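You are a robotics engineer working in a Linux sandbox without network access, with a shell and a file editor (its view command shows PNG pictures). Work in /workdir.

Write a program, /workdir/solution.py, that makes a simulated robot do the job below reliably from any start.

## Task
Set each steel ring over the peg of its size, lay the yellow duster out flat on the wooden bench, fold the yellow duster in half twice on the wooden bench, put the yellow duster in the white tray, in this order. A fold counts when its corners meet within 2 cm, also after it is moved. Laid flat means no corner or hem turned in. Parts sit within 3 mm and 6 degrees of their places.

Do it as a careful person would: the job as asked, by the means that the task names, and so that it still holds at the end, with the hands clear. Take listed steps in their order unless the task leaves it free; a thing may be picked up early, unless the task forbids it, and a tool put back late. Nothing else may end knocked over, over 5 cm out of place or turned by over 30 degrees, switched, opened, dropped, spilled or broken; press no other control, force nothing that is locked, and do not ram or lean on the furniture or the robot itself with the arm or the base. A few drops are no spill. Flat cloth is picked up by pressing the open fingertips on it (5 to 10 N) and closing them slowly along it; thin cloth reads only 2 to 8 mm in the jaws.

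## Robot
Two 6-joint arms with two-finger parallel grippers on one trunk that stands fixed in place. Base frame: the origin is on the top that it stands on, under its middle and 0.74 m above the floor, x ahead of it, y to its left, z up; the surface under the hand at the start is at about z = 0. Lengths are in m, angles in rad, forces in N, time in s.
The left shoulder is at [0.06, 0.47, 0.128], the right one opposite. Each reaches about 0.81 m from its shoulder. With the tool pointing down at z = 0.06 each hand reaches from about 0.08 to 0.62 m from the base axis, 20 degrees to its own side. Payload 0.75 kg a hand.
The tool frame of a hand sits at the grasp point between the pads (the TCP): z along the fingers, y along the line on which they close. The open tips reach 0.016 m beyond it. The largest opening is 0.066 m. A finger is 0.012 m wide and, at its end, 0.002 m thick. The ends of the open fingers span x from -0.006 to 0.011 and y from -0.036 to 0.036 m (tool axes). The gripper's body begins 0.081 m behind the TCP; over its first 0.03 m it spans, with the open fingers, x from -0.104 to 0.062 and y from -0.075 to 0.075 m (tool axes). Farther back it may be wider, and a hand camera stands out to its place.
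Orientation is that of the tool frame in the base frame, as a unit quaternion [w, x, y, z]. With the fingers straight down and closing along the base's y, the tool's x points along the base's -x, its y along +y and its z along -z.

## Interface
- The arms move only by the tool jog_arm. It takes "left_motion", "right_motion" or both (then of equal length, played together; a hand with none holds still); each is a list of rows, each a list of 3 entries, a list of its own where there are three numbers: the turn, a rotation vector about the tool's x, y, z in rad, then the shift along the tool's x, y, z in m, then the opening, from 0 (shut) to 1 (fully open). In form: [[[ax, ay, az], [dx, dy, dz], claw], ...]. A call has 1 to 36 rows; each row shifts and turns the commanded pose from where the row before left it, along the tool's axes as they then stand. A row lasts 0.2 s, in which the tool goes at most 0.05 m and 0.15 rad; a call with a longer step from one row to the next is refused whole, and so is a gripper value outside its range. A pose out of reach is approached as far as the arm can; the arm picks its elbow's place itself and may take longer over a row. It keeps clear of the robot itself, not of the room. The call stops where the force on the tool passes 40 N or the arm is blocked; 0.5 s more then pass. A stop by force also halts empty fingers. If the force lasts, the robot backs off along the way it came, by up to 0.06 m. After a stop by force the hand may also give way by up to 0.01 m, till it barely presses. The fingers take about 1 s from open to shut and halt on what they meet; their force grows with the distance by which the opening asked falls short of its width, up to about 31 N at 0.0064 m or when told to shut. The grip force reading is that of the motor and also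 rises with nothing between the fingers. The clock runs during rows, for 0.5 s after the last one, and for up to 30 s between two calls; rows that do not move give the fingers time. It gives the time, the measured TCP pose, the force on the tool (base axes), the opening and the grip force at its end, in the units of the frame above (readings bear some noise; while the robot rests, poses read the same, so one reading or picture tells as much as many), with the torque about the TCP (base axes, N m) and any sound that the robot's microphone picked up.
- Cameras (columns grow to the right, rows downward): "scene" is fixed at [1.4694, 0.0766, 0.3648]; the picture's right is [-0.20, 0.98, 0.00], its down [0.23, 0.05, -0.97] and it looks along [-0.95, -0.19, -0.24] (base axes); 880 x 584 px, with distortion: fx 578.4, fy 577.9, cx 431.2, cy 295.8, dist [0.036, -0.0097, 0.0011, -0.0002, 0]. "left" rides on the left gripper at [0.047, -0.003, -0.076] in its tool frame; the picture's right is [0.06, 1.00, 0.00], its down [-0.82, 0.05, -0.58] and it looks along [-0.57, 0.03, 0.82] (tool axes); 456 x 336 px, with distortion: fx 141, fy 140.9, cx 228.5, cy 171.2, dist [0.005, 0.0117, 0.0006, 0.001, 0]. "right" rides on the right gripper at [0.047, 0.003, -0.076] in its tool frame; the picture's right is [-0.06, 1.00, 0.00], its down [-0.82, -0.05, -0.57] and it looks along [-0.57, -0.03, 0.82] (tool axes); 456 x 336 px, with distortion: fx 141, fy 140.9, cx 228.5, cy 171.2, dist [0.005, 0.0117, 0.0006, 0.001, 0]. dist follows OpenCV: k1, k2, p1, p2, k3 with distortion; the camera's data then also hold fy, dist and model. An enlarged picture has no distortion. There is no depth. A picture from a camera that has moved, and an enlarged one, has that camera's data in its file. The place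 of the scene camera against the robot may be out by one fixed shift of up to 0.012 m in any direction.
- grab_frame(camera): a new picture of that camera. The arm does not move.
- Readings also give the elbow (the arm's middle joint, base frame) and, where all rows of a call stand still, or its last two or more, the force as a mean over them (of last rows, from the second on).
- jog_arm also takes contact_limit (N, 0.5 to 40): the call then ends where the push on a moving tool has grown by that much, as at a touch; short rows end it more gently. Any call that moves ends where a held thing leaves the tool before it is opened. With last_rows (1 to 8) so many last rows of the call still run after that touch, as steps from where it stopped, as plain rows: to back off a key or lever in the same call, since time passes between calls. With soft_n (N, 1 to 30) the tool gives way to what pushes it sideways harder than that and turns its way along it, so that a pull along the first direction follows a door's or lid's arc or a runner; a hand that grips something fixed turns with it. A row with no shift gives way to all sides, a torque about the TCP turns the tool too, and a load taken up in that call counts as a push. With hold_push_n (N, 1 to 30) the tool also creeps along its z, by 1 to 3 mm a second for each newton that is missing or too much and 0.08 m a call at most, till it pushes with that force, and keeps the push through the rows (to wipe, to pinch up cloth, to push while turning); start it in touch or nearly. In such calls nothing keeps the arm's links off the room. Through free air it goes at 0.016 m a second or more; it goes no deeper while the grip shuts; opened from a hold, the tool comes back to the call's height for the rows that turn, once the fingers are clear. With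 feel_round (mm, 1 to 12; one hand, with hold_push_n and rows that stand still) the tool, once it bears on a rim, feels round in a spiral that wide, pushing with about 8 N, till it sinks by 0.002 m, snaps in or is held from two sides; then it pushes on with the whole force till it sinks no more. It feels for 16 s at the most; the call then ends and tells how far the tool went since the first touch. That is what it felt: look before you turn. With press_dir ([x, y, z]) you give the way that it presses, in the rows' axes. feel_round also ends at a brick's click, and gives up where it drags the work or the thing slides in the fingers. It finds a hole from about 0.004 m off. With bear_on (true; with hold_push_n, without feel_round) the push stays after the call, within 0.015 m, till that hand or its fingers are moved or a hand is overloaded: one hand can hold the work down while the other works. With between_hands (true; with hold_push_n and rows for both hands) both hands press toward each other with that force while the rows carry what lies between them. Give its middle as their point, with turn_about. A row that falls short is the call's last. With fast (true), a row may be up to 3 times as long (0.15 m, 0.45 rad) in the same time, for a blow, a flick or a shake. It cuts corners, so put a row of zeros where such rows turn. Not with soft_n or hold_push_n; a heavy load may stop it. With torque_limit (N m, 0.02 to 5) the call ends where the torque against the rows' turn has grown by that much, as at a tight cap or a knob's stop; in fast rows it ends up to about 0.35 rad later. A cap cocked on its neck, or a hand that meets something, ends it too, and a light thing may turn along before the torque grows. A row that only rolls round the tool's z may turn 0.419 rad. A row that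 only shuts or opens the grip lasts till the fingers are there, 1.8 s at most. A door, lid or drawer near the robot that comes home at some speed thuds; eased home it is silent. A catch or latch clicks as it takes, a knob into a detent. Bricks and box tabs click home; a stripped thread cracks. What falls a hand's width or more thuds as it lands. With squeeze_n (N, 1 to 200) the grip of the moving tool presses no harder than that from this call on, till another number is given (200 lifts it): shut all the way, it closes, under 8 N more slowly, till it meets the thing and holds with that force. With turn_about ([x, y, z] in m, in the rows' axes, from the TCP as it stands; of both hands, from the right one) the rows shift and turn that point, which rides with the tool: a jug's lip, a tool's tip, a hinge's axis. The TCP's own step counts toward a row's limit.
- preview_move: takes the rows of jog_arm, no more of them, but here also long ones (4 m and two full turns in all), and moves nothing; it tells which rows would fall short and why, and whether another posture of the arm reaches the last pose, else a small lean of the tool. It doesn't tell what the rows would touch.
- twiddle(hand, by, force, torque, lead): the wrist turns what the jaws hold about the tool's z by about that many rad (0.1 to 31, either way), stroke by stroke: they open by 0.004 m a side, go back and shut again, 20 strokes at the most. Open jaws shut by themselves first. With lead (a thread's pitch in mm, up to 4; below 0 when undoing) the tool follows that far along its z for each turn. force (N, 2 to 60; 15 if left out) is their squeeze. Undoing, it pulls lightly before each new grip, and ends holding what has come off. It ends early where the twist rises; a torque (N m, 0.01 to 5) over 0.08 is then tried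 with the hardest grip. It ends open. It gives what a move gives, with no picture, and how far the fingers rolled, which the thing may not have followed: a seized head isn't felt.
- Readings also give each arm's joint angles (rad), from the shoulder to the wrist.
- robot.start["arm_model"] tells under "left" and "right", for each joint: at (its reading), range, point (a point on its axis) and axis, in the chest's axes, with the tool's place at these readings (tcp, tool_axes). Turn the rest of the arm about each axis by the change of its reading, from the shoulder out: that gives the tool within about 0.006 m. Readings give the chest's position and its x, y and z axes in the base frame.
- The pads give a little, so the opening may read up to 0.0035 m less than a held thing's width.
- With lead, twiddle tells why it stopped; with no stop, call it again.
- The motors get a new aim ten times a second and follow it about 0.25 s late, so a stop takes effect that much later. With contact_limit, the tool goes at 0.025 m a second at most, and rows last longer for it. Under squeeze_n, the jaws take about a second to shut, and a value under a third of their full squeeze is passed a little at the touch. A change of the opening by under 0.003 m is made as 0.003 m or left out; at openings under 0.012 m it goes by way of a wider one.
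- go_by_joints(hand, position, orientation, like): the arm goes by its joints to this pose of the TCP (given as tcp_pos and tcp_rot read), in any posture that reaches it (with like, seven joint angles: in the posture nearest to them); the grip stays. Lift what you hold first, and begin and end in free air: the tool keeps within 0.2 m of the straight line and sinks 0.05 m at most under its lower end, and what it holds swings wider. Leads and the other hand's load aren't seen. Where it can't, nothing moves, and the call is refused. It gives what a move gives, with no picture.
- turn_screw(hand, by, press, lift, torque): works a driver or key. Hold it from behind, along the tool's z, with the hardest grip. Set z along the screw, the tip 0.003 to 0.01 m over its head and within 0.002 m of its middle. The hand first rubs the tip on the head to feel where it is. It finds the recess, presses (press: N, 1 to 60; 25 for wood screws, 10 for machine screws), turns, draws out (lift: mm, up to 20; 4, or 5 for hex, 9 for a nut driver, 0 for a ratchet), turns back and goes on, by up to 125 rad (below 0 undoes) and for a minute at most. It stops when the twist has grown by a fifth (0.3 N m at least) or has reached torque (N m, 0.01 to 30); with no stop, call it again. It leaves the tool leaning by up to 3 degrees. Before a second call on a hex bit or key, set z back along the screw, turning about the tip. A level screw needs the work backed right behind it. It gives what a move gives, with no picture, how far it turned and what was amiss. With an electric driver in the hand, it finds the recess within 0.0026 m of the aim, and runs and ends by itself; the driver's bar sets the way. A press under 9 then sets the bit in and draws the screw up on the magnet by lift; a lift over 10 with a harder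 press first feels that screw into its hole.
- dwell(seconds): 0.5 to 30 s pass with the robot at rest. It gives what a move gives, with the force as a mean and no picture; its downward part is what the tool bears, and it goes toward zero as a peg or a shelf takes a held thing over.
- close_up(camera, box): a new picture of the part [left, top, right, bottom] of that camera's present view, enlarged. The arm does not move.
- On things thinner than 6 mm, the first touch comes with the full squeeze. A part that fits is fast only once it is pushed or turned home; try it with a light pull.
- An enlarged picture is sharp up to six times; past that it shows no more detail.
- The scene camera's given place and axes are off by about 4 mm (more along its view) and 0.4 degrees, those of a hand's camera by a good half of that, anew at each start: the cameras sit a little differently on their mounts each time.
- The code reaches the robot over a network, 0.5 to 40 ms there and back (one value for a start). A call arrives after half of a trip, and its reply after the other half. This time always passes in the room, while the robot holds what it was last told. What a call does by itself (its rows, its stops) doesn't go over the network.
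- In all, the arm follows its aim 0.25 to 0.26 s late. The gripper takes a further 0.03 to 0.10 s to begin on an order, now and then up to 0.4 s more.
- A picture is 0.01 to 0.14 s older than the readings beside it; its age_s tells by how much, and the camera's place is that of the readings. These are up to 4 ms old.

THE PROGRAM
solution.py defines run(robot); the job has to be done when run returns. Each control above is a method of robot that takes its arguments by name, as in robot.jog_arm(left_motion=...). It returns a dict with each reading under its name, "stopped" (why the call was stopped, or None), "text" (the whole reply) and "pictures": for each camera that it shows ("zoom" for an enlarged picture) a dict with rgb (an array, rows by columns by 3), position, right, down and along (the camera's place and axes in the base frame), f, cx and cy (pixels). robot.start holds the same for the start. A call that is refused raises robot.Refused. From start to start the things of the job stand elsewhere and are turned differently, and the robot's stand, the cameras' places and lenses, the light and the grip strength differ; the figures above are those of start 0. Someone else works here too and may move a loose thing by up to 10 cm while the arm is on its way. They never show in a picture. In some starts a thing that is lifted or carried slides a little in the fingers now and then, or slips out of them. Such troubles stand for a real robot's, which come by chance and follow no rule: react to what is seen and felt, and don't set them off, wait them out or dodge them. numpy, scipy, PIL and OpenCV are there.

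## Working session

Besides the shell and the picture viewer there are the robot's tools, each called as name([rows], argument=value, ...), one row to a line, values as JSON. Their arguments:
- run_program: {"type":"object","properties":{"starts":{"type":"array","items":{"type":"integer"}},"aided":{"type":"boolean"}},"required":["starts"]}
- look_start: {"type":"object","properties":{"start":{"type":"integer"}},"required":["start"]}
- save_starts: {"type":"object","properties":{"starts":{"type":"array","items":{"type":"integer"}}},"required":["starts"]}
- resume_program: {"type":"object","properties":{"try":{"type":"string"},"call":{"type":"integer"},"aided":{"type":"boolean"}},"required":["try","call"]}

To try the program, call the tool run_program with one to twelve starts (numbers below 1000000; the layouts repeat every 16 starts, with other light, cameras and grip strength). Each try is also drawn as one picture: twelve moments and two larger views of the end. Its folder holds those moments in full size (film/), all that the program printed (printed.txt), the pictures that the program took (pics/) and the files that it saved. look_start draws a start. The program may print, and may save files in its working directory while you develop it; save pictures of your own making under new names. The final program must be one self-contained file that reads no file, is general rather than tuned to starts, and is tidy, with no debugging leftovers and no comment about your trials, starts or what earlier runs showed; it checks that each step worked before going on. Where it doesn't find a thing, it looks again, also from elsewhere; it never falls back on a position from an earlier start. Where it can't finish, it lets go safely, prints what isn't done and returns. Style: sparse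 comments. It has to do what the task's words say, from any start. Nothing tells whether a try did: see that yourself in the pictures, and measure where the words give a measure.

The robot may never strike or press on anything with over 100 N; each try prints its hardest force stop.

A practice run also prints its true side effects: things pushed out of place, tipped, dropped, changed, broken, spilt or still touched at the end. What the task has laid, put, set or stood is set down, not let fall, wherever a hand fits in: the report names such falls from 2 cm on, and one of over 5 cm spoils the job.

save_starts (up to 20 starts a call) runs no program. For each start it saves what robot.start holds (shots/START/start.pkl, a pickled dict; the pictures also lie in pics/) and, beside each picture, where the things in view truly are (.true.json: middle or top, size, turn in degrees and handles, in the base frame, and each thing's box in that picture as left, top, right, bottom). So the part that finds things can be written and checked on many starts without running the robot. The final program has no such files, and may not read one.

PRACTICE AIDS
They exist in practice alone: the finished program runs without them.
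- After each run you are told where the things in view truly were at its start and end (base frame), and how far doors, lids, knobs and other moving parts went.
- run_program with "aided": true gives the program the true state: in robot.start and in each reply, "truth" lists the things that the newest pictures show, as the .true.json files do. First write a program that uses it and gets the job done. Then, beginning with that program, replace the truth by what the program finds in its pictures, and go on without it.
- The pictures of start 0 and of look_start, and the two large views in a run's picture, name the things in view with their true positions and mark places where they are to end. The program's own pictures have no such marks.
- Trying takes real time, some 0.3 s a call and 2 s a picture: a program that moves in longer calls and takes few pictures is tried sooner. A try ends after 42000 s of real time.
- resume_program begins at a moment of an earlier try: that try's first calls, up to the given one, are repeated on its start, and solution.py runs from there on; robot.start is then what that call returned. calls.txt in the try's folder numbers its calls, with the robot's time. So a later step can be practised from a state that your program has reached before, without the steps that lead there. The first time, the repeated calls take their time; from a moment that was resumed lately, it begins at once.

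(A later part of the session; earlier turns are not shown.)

View /tmp/a.png

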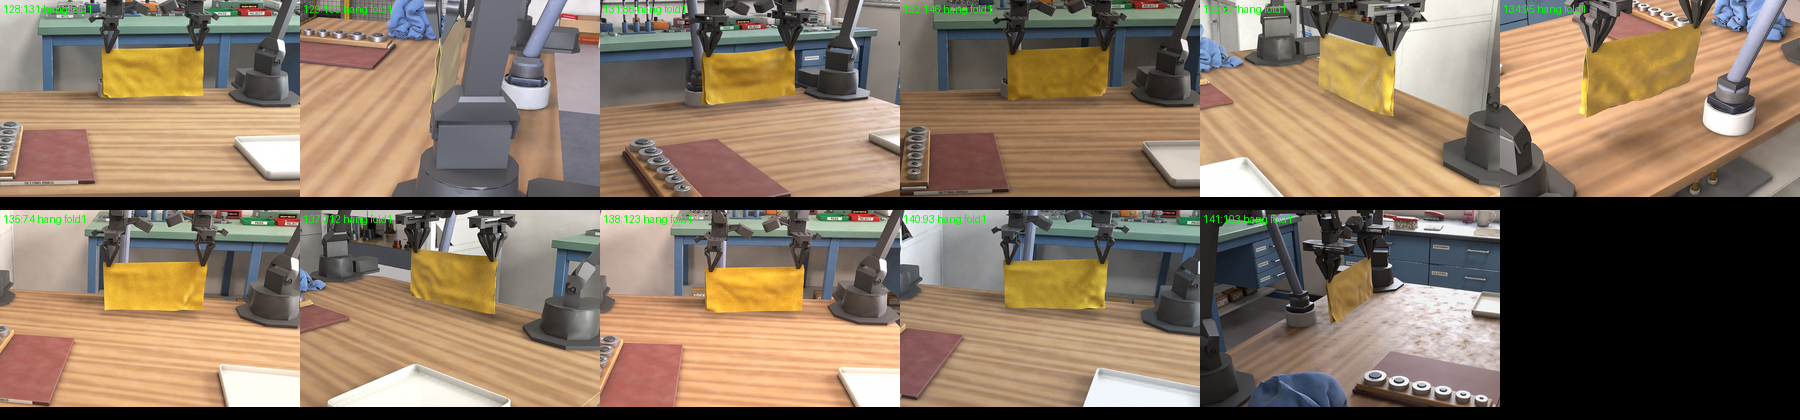

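```bash
cd /workdir; wc -l src/*.py exp/m1.py; cat build.sh
```

```text
   570 src/cloth.py
   372 src/cloth_v2.py
   451 src/cloth_v3.py
   483 src/cloth_v4.py
   514 src/cloth_v5.py
   554 src/cloth_v6.py
   353 src/core.py
   152 src/core_old.py
   273 src/core_v1.py
   324 src/core_v5.py
   131 src/dev.py
   150 src/dev_v6.py
   369 src/rings.py
   312 src/rings_v1.py
   300 src/see.py
   151 src/see_old.py
   291 src/see_v1.py
   175 src/sheet.py
    27 exp/m1.py
  5952 total
#!/bin/sh
# build.sh MAIN
cd /workdir && cat src/core.py src/dev.py src/see.py src/sheet.py src/rings.py src/cloth.py $1 > solution.py
```

```bash
cd /workdir; cat src/cloth.py | sed -n 1,420p
```

```text
NEAR = 0.15
AHEAD, LEFT = level(0.0), level(np.pi / 2)
LOOKOUTS = ((0.3, 0.1), (0.55, 0.1), (0.5, 0.35), (0.4, -0.15))
HOLDS = 0.0008
RIDGE = 0.045
STYLES = {"plain": (0.008, [(0.0, 0.06)]), "wipe": (0.009, [(0.022, 0.003), (0.03, 0.055)]),
          "long": (0.009, [(0.04, 0.0), (0.048, 0.055)]), "topple": (0.018, [(0.015, -0.004), (0.036, -0.012), (0.04, 0.05)])}


def across(hand, corner, forward):
    """The yaw that closes the jaws along a corner's middle line and points most nearly forward."""
    yaws = heading(corner.inward) + np.array([0.5, -0.5]) * np.pi
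    return max(yaws, key=lambda yaw: level(yaw) @ forward - 9 * (abs(wrap(yaw - hand.bearing(corner.tip))) > 2.6))


def tips_at(hand, point, yaw, tilt=0.0, roll=0.0, give=BOTH):
    """A pose with the lower edge of the fingertips at the point."""
    pose = hand.pose(np.array(point), yaw, tilt, TIP * UP, 0.006, roll, give)
    return moved(pose, -axes_of(pose)[:, 0] * np.clip(0.025 * pose[4], -0.005, 0.005))


def over(hand, corner, forward, depth, lean=0.0):
    """A pose with the fingertips that far inside a corner, the outer one lower by the lean."""
    yaw = across(hand, corner, forward)
    roll = lean * np.sign(level(yaw + np.pi / 2) @ corner.inward)
    return tips_at(hand, corner.tip + depth * corner.inward, yaw, 0.0, roll, give=TILT)


def strain(hand, corner, forward):
    """How far the tool has to tilt to pinch a corner."""
    with suppress(Trouble):
        if norm((corner.tip - hand.shoulder)[:2]) > 0.21:
            return abs(over(hand, corner, forward, 0.01)[4])
    return np.pi


class Duster:
    """Lays the duster flat, folds it twice and puts it in the tray."""

    def __init__(self, body, survey, stand):
        self.body, self.survey, self.stand = body, survey, stand
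        self.lane = stand[1] + 0.375
        self.spot = np.array([0.46, self.lane, 0.0])
        self.floor = {hand: 0.001 for hand in body.hands}
        self.depth = {}
        self.folds = 0
        self.smoothed = False
        self.lays = 0
        self.failures = 0
        self.hung_by = None
        self.held = None
        self.tray = None
        self.done = False

    def run(self):
        for _ in range(50):
            try:
                self.step(self.overview())
                self.failures = 0
            except Trouble as trouble:
                self.failures += 1
                pass  # PRINT
                log('TROUBLE', trouble)  # dev
                self.let_go()
            if self.done:
                return

    def step(self, sheet):
        size = sides(sheet.frame())
        dev_sheet(self, sheet)  # dev
        if sheet.area > 0.9 and size.min() > 0.27 and self.failures < 2:
            self.folds = 0
            self.smooth(sheet)
        elif self.folds == 1 and size[0] < 0.19 and size[1] < 0.33 and sheet.area > 0.36 and self.failures < 2:
            self.second_fold(sheet)
        elif self.folds == 2 and size.max() < 0.21 and sheet.area > 0.17 and self.failures < 2:
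            if self.in_tray(sheet.outline, 0.012).all():
                self.done = True
            elif self.in_tray(sheet.outline, 0.03).any():
                self.spread(sheet)
            else:
                self.stow(sheet)
        else:
            self.spread(sheet)

    def smooth(self, sheet):
        """Irons blunt corners, turns the duster over if they stay blunt, and folds it once it lies flat."""
        left, right = self.body.hands
        corners = self.measure(sheet)
        slack = max(0, self.lays - V['lays'])
        blunt = [index for index, corner in enumerate(corners) if corner.flaw > V['blunt'] + 2 * slack]
        straight = (sheet.area > 0.955 - 0.01 * slack and sides(corners).min() > 0.283 - 0.003 * slack
                    and max(sheet.hem(side).max() for side in range(4)) < 0.009 + 0.002 * slack)
        if blunt and not self.smoothed:
            self.smoothed = True
            for index in blunt:
                self.iron((right, left)[index // 2], corners[index])
        elif not straight:
            self.spread(sheet)
        elif blunt:
            self.lay_again(corners[2], corners[1])
        else:
            self.first_fold(sheet, corners)

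    def ground(self, points):
        """Height of what lies under the duster there: the bench, the red board, or the rings on their stand."""
        x, y = np.moveaxis(points[..., :2] - self.stand[:2], -1, 0)
        return np.select([(y > 0.21) | ((x < -0.07) & (y > -0.07)), y > 0.075], [0.0, BOARD], PEG_TOP)

    def look(self, spot, distance):
        hand = self.body.left
        pose = hand.pose(spot, -np.pi / 2, 0.0, eye(distance, 0.13), give=BOTH)
        self.bring(hand, pose, 0.1, grip=JAW, hold=1)
        return self.body.picture(hand, spot, 0.75 / distance)

    def bring(self, hand, pose, height, **options):
        """Travels with one hand; the other gets out of the way unless it holds the duster."""
        if self.body.other(hand).grip > 0.1:
            self.part()
            self.body.alone(hand, pose, height, **options)
        else:
            self.body.travel({hand: pose}, height, **options)

    def part(self):
        """Draws the right hand off sideways where the two stand too close to turn."""
        left, right = self.body.hands
        gap = at(right.aim - left.aim, 0.0)
        if norm(gap) < 0.2:
            lifted = moved(right.aim, 0.02 * unit(gap) + max(0.0, 0.08 - right.aim[2]) * UP)
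            self.body.move({right: [lifted, moved(lifted, -0.22 * LEFT)]})

    def overview(self):
        DEV['tag'] = f'over{self.folds}'  # dev
        for spot in (self.spot, *(at(place, 0.0) for place in LOOKOUTS)):
            with suppress(Trouble):
                for distance in ((0.5, 0.44, 0.32)[self.folds], 0.5, 0.53):
                    sheet = Sheet(self.look(spot, distance), spot, 0.3, 0.002 + 0.002 * self.folds)
                    spot = self.spot = sheet.middle
                    if sheet.whole:
                        break
                return sheet
        raise Trouble("the duster is not to be seen")

    def inspect(self, guesses):
        """Looks straight down on {hand: corner}; gives (hand, sheet, corner) for each that shows."""
        body, found = self.body, []
        poses = {hand: hand.pose(guess.tip, -hand.sign * np.pi / 2, spot=eye(0.2, 0.05), give=BOTH) for hand, guess in guesses.items()}
        for hand, guess in guesses.items():
            other = body.other(hand)
            body.travel({hand: poses[hand], other: moved(poses[other], 0.07 * other.sign * LEFT)}, grip=JAW, hold=1)
            DEV['tag'] = f'inspect{self.folds}'  # dev
            centre = guess.tip + 0.03 * guess.inward
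            sheet = Sheet(body.picture(hand, centre, 2.0), centre, 0.1, 0.002 + 0.002 * self.folds)
            found.append((hand, sheet, sheet.square(guess)))
        return [sighting for sighting in found if sighting[2]]

    def measure(self, sheet):
        """The four corners by a close look at each; the two views of them also tell the arms' errors."""
        left, right = self.body.hands
        rough, marks, flaws = sheet.squared(), {}, {}
        for indices in ({right: 1, left: 2}, {right: 0, left: 3}):
            for hand, close, corner in self.inspect({hand: rough[index] for hand, index in indices.items()}):
                index = indices[hand]
                marks[index], flaws[index] = Mark(np.r_[at(corner.tip, sheet.z), 0.0], sheet.z, 0.001), corner.flaw
                self.survey.add(close.view, marks[index], at(corner.tip, sheet.z))
                if rough[index].flaw < 99:
                    self.survey.add(sheet.view, marks[index], at(rough[index].tip, sheet.z))
        self.survey.solve()
        corners = [Corner(marks[index].place, guess.edges, flaws[index]) if index in marks else Corner(guess.tip, guess.edges, 99.0)
                   for index, guess in enumerate(rough)]
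        dev_measure(self, sheet, rough, corners)  # dev
        return corners

    def follow(self, legs, **options):
        """Moves the hands that hold the duster along a list of {hand: pose}."""
        for _ in range(3):
            if self.body.move({hand: [leg[hand] for leg in legs] for hand in legs[0]}, **options):
                return
            if self.body.stopped:
                break
            nearest = np.argmin([sum(norm((hand.now - pose)[:3]) for hand, pose in leg.items()) for leg in legs])
            legs = legs[nearest + 1:] or legs[-1:]
        raise Trouble("the duster slipped or an arm was held up")

    def sags(self):
        return {hand: np.clip(hand.aim[2] - hand.now[2], -0.005, 0.02) for hand in self.body.hands}

    def let_go(self):
        """Clears the empty hands away, lowers what the others hold and opens them."""
        body = self.body
        holding = [hand for hand in body.hands if hand.grip < 0.1]
        middle = np.mean([hand.tips for hand in holding or body.hands], 0)
        if holding and middle[2] > 0.075:
            with suppress(Trouble):
                for hand in set(body.hands) - set(holding):
                    body.travel({hand: hand.rest})
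            shift = at(np.clip(middle[:2] - [0.7 * middle[2], 0], [0.2, self.lane - 0.1], [0.42, self.lane + 0.15]) - middle[:2], 0.0)
            with suppress(Trouble):
                self.follow([{hand: tips_at(hand, at(hand.tips + shift, 0.04), hand.aim[3], min(0.3, hand.aim[4])) for hand in holding}])
            self.spot = at(middle + shift, 0.0) + 0.08 * AHEAD
        with suppress(Trouble):
            if holding:
                body.move({hand: hand.aim for hand in holding}, grip=0.03)
            for hand in body.hands:
                body.rise(hand, 0.08)
            self.part()
            if body.right.aim[1] > -0.3:
                body.travel({body.right: body.right.rest}, grip=JAW)

    def take(self, corners, forward, opening=0.033, aside=0.0):
        """Looks closely at {hand: corner} and pinches each, or the place that far along its edge."""
        body, seen, places = self.body, dict(corners), {}
        for attempt in range(3):
            looks = {}
            for hand, corner in corners.items():
                place = corner.beside(forward[hand], aside)
                centre = (place.tip + corner.tip) / 2 + 0.015 * place.inward
                looks[hand] = centre, hand.pose(centre, across(hand, place, forward[hand]), spot=eye(0.19 + aside, 0.17 + aside), give=BOTH)
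            if len(looks) == 1:
                self.bring(hand, looks[hand][1], 0.09, grip=JAW, hold=1)
            else:
                body.travel({hand: pose for hand, (centre, pose) in looks.items()}, grip=JAW, hold=1)
            for hand, corner in corners.items():
                DEV['tag'] = f"take {DEV['step']}"  # dev
                sheet = Sheet(body.picture(hand, looks[hand][0], 2.0), corner.beside(forward[hand], aside).tip, 0.12)
                seen[hand] = sheet.near(corner.tip, 0.045)
                if seen[hand] is None:
                    raise Trouble("a corner of the duster is not where it was")
                dev_tip(hand, corner, seen[hand])  # dev
                places[hand] = sheet.beside(seen[hand], forward[hand], aside)
            self.pinch({hand: places[hand] for hand in corners}, forward, opening, opening - 0.004, 0.0013, 6.5 + 1.5 * attempt)
            corners = {hand: seen[hand] for hand in corners if hand.width < HOLDS}
            if not corners:
                return seen
            opening += 0.004
        body.move({hand: hand.aim for hand in corners}, grip=0.03)
        raise Trouble("the duster cannot be pinched there")

    def press(self, poses, opening, layers, push):
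        """Sets the open fingertips down at {hand: pose} until they push that hard."""
        body = self.body
        body.ease({hand: moved(pose, (0.008 + 0.003 * layers) * UP) for hand, pose in poses.items()}, 0.003, grip=opening)
        body.move({hand: moved(hand.aim, (pose[2] + 0.001 * layers + self.floor[hand] - hand.now[2]) * UP)
                   for hand, pose in poses.items()}, speed=0.04)
        for _ in range(6):
            light = [hand for hand in poses if hand.force[2] < push]
            if light:
                body.move({hand: moved(hand.aim, -(push + 2.0 - max(2.0, hand.force[2])) / 2700 * UP) for hand in light})
        DEV['info'] = {hand: f'off {((hand.now - pose)[:3] * 1000).round(1)} roll {(hand.now - pose)[5] * 1000:.0f}/{pose[5] * 1000:.0f} tilt {pose[4]:.2f} F {hand.force[2]}' for hand, pose in poses.items()}  # dev

    def stroke(self, paths, openings):
        """Works the jaws slowly while the hands, from where they press, move as {hand: poses} do."""
        tracks = {hand: [(hand.aim + pose - path[0], opening / JAW) for pose, opening in zip(path, openings)]
                  for hand, path in paths.items()}
        if not self.body.play({hand: track[1:] + 2 * track[-1:] for hand, track in tracks.items()}):
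            self.body.move({hand: hand.aim for hand in paths}, grip=openings[-1])

    def pinch(self, corners, forward, opening, depth, step, push):
        """Pushes the duster's edge up with the outer finger, which stands a step lower, shuts that far inside, and lifts."""
        openings = np.linspace(opening, 0.0, int(opening / 0.006) + 2)
        paths = {hand: [over(hand, corner, forward[hand], np.interp(width, (0, opening), (depth, opening / 2 - 0.004)), lean=step / max(width, 0.028))
                        for width in openings] for hand, corner in corners.items()}
        self.press({hand: path[0] for hand, path in paths.items()}, opening, 1 + 2 * self.folds, push)
        for hand, path in paths.items():
            self.depth[hand] = 0.65 * opening
            if not self.folds:
                self.floor[hand] = np.clip(hand.now[2] - path[0][2] - 0.0003, self.floor[hand] - 0.006, self.floor[hand] + 0.002)
        self.stroke(paths, openings)
        self.body.move({hand: [moved(hand.aim, 0.016 * UP + 0.004 * corner.inward), moved(hand.aim, 0.05 * UP + 0.025 * corner.inward)]
                        for hand, corner in corners.items()}, speed=0.1)
        for hand in paths: dev_pinch(self.body, hand, opening, f'step {step * 1000:.1f} ' + DEV['info'][hand])  # dev

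    def gather(self, hand, point, yaw, opening):
        """Pinches up what lies under the open fingers."""
        pose = tips_at(hand, point, yaw, give=TILT)
        self.body.alone(hand, moved(pose, 0.06 * UP), 0.1)
        self.press({hand: pose}, opening, 4, 8.0 * (point[2] < PEG_TOP))
        self.stroke({hand: [pose] * 11}, np.linspace(opening, 0.0, 11))
        self.body.shift(hand, 0.06 * UP, speed=0.08)
        dev_pinch(self.body, hand, opening, DEV['info'][hand])  # dev
        if hand.width < HOLDS:
            raise Trouble("the duster cannot be pinched there")

    def set_down(self, poses, outward, style):
        """Lowers what the hands hold to just over {hand: pose}, opens them and tips the raised edge over outward."""
        body = self.body
        lift, legs = STYLES[style]
        poses = {hand: moved(pose, (lift + self.floor[hand]) * UP - 0.55 * lift * outward[hand]) for hand, pose in poses.items()}
        self.follow([{hand: moved(pose, 0.012 * UP) for hand, pose in poses.items()}], speed=0.12)
        self.follow([{hand: moved(pose, (hand.aim - hand.now)[:3]) for hand, pose in poses.items()}], speed=0.08)
        dev_down(body, poses)  # dev
        body.move({hand: hand.aim for hand in poses}, grip=0.014 + max(hand.width for hand in poses))
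        legs = [{hand: moved(hand.aim, run * outward[hand] + rise * UP) for hand in poses} for run, rise in legs]
        body.move({hand: [leg[hand] for leg in legs] for hand in poses}, speed=0.08)

    def iron(self, hand, corner):
        """Pins the duster with one finger, skims the other out over a corner and presses its tip flat."""
        DEV['step'] = 'iron'  # dev
        steps = [(width, -V['skim']) for width in np.linspace(0.012, 0.055, 7)]
        for width in V['tamps']:
            steps += 2 * [(width, -V['skim'])] + V['dwell'] * [(width, V['tamp'])]
        path = [over(hand, corner, level(hand.bearing(corner.tip)), 0.068 - width / 2, lean) for width, lean in steps]
        self.bring(hand, moved(path[0], 0.04 * UP), 0.07, grip=steps[0][0])
        self.press({hand: path[0]}, steps[0][0], 1 + 2 * self.folds, 5.0)
        self.stroke({hand: path}, [width for width, lean in steps])
        log('IRON', hand.side, (corner.tip[:2] * 1000).round(), round(corner.flaw), DEV['info'][hand], hand.force, 'roll', round(hand.now[5], 3), round(path[-1][5], 3))  # dev
        dev_tamp(self.body, hand, corner)  # dev
        self.body.shift(hand, 0.05 * UP, speed=0.1)

    def spread(self, sheet):
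        left, right = self.body.hands
        folded, self.folds = self.folds, 0
        pairs, free = [], [corner for corner in sheet.corners if not self.ground(corner.tip)]
        limit = 6.5 if self.held else 4.8
        for ours, theirs in permutations(free, 2):
            hem, length = unit(ours.tip - theirs.tip), norm(ours.tip - theirs.tip)
            facing = min((theirs.edges @ hem).max(), (ours.edges @ -hem).max())
            again = self.held and sheet.area < 0.8 and max(norm(ours.tip - self.held[0]), norm(theirs.tip - self.held[1])) < 0.06
            if 0.24 < length < 0.31 and hem[1] > -0.1 and facing > 0.9 and max(ours.flaw, theirs.flaw) < limit and not again:
                cost = ours.flaw + theirs.flaw + 100 * max(0.0, SIDE - 0.005 - length) + 2 * (1 - hem[1]) - 4 * (ours.tip + theirs.tip)[0]
                if (max(strain(left, ours, -hem), strain(right, theirs, hem)) < 0.6
                        and room(left.balls(over(left, ours, -hem, 0.03)), right.balls(over(right, theirs, hem, 0.03))) > 0.01):
                    pairs.append((cost, ours, theirs))
        self.held = None
        if pairs and self.failures < 2 and not folded:
            self.lay_again(*min(pairs, key=lambda pair: pair[0])[1:])
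            return
        hung_by, self.hung_by = self.hung_by, None
        toward = level(left.bearing(sheet.middle))
        corners = [corner for corner in free if strain(left, corner, toward) < 0.5 and corner.flaw < 9]
        if not corners or folded or self.failures % 3 == 2 or self.in_tray(sheet.outline, 0.03).any():
            self.shake_out(sheet)
            return

        def cost(corner):
            reach = max(0.0, norm(corner.tip - left.shoulder) - 0.42)
            return corner.flaw + 30 * reach - (15 * norm(corner.tip - sheet.middle) if hung_by is None else 70 * norm(corner.tip - hung_by))

        corner = min(corners, key=cost)
        DEV['step'] = 'first'  # dev
        aside = corner.flaw < 4 and sheet.area > 0.36 and not self.failures
        self.take({left: corner}, {left: toward}, *((0.042, 0.05) if aside else (0.036,)))
        self.trail(left)
        self.open_up()

    def lay_again(self, ours, theirs):
        left, right = self.body.hands
        hem = unit(ours.tip - theirs.tip)
        DEV['step'] = 'pair'  # dev
        seen = self.take({left: ours, right: theirs}, {left: -hem, right: hem})
        self.lay_out(norm(seen[left].tip - seen[right].tip))

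    def shake_out(self, sheet):
        """Hangs the duster up by its middle, so that a corner comes to show."""
        point = sheet.deepest(self.ground)
        hand = self.body.left if norm((point - self.body.left.shoulder)[:2]) < 0.62 else self.body.right
        DEV['step'] = 'middle'  # dev
        self.gather(hand, point, hand.bearing(point), 0.055)
        if self.in_tray(sheet.outline, 0.03).any():
            self.follow([{hand: tips_at(hand, at(point, 0.33), hand.aim[3])}])
        self.trail(hand)
        self.let_go()

    def open_up(self):
        """Takes the corner that trails from the left hand, then its neighbour, and lays the duster out."""
        body, (left, right) = self.body, self.body.hands
        DEV['step'], DEV['tag'] = 'trail', 'trail'  # dev
        spot = at(left.tips, 0.0) - 0.32 * LEFT
        body.travel({right: right.pose(spot, np.pi / 2, 0.0, eye(0.33, 0.1), give=BOTH)}, grip=JAW)
        sheet = Sheet(body.picture(right, spot, 1.8), spot, 0.24)
        dev_cloth('trail')  # dev
        corner = min(sheet.corners, key=lambda corner: corner.flaw - 70 * norm(corner.tip - left.tips), default=None)
        if corner is None or norm(corner.tip - left.tips) < 0.27 or strain(right, corner, level(0.5)) > 0.6:
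            log('SHORT')  # dev
            self.let_go()
            return
        corner = self.take({right: corner}, {right: level(0.5)})[right]
        self.hung_by = None
        width = min(0.375, norm(corner.tip - left.tips) - 0.012)
        yaw = np.clip(right.aim[3], -0.3, 0.8)
        self.drape(width, min(0.26, SIDE ** 2 / (width + 0.03) - 0.011), {left: (-1.2, -1.57), right: (yaw, yaw)})
        body.move({left: left.aim}, grip=0.03)

        DEV['step'], DEV['tag'] = 'apex', 'apex'  # dev
        spot = self.spot = np.array([0.3, self.lane, 0.0])
        sheet = Sheet(self.look(spot, 0.42), spot, 0.25)
        dev_cloth('apex')  # dev
        held = at(right.tips, 0.0)
        corners = [corner for corner in sheet.corners if 0.19 < norm(corner.tip - held) < 0.3 and corner.tip[0] > NEAR + 0.09]
        corner = min(corners, key=lambda corner: corner.flaw - 30 * corner.tip[0], default=None)
        if corner is None:
            raise Trouble("no second corner shows")
        corner = self.take({left: corner}, {left: unit(held - corner.tip)})[left]
        self.lay_out(norm(corner.tip - held) + 0.018)

    def trail(self, hand):
        """Lets the duster hang from one hand and draws it out on the bench, so that a corner trails."""
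        yaw = -hand.sign * np.pi / 2
        start = hand.tips
        path = [((start[0] + 0.27) / 2, start[1], 0.2, 0.3), (0.27, -0.11 * hand.sign, 0.425, 1.0), (0.26, -0.125 * hand.sign, 0.4, 1.0),
                (0.25, 0.02 * hand.sign, 0.34, 0.7), (0.25, 0.2 * hand.sign, 0.19, 0.5), (0.25, 0.38 * hand.sign, 0.04, 0.4)]
        if hand is self.body.right:
            path = path[:3] + [(0.25, 0.0, 0.2, 0.5), (0.25, -0.1, 0.04, 0.3)]
        self.follow([{hand: tips_at(hand, point[:3], yaw, point[3])} for point in path], speed=0.2)
        self.hung_by = at(hand.tips, 0.0)
        self.spot = self.hung_by - 0.13 * hand.sign * LEFT

    def drape(self, width, length, yaws):
        """Hangs the duster between the hands and draws it down on the bench toward the robot."""
        def both(x, z, share, tilt):
            return {hand: tips_at(hand, (x, self.lane + hand.sign * width / 2, z + sags[hand] * (1 - share) * x / start),
                                  np.interp(share, (0, 1), yaws[hand]), tilt * abs(np.sin(yaws[hand][0]))) for hand in yaws}

        knee = NEAR + length - 0.07
        start, sags = knee + 0.24, dict.fromkeys(yaws, 0.0)
        middle = np.mean([hand.tips[0] for hand in yaws])
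        self.follow([both((middle + 0.35) / 2, 0.16, 0, 0.3), both(knee + 0.05, length + 0.06, 0, 0.7),
                     both(start, length + 0.05, 0, 0.9)], hold=1)
```

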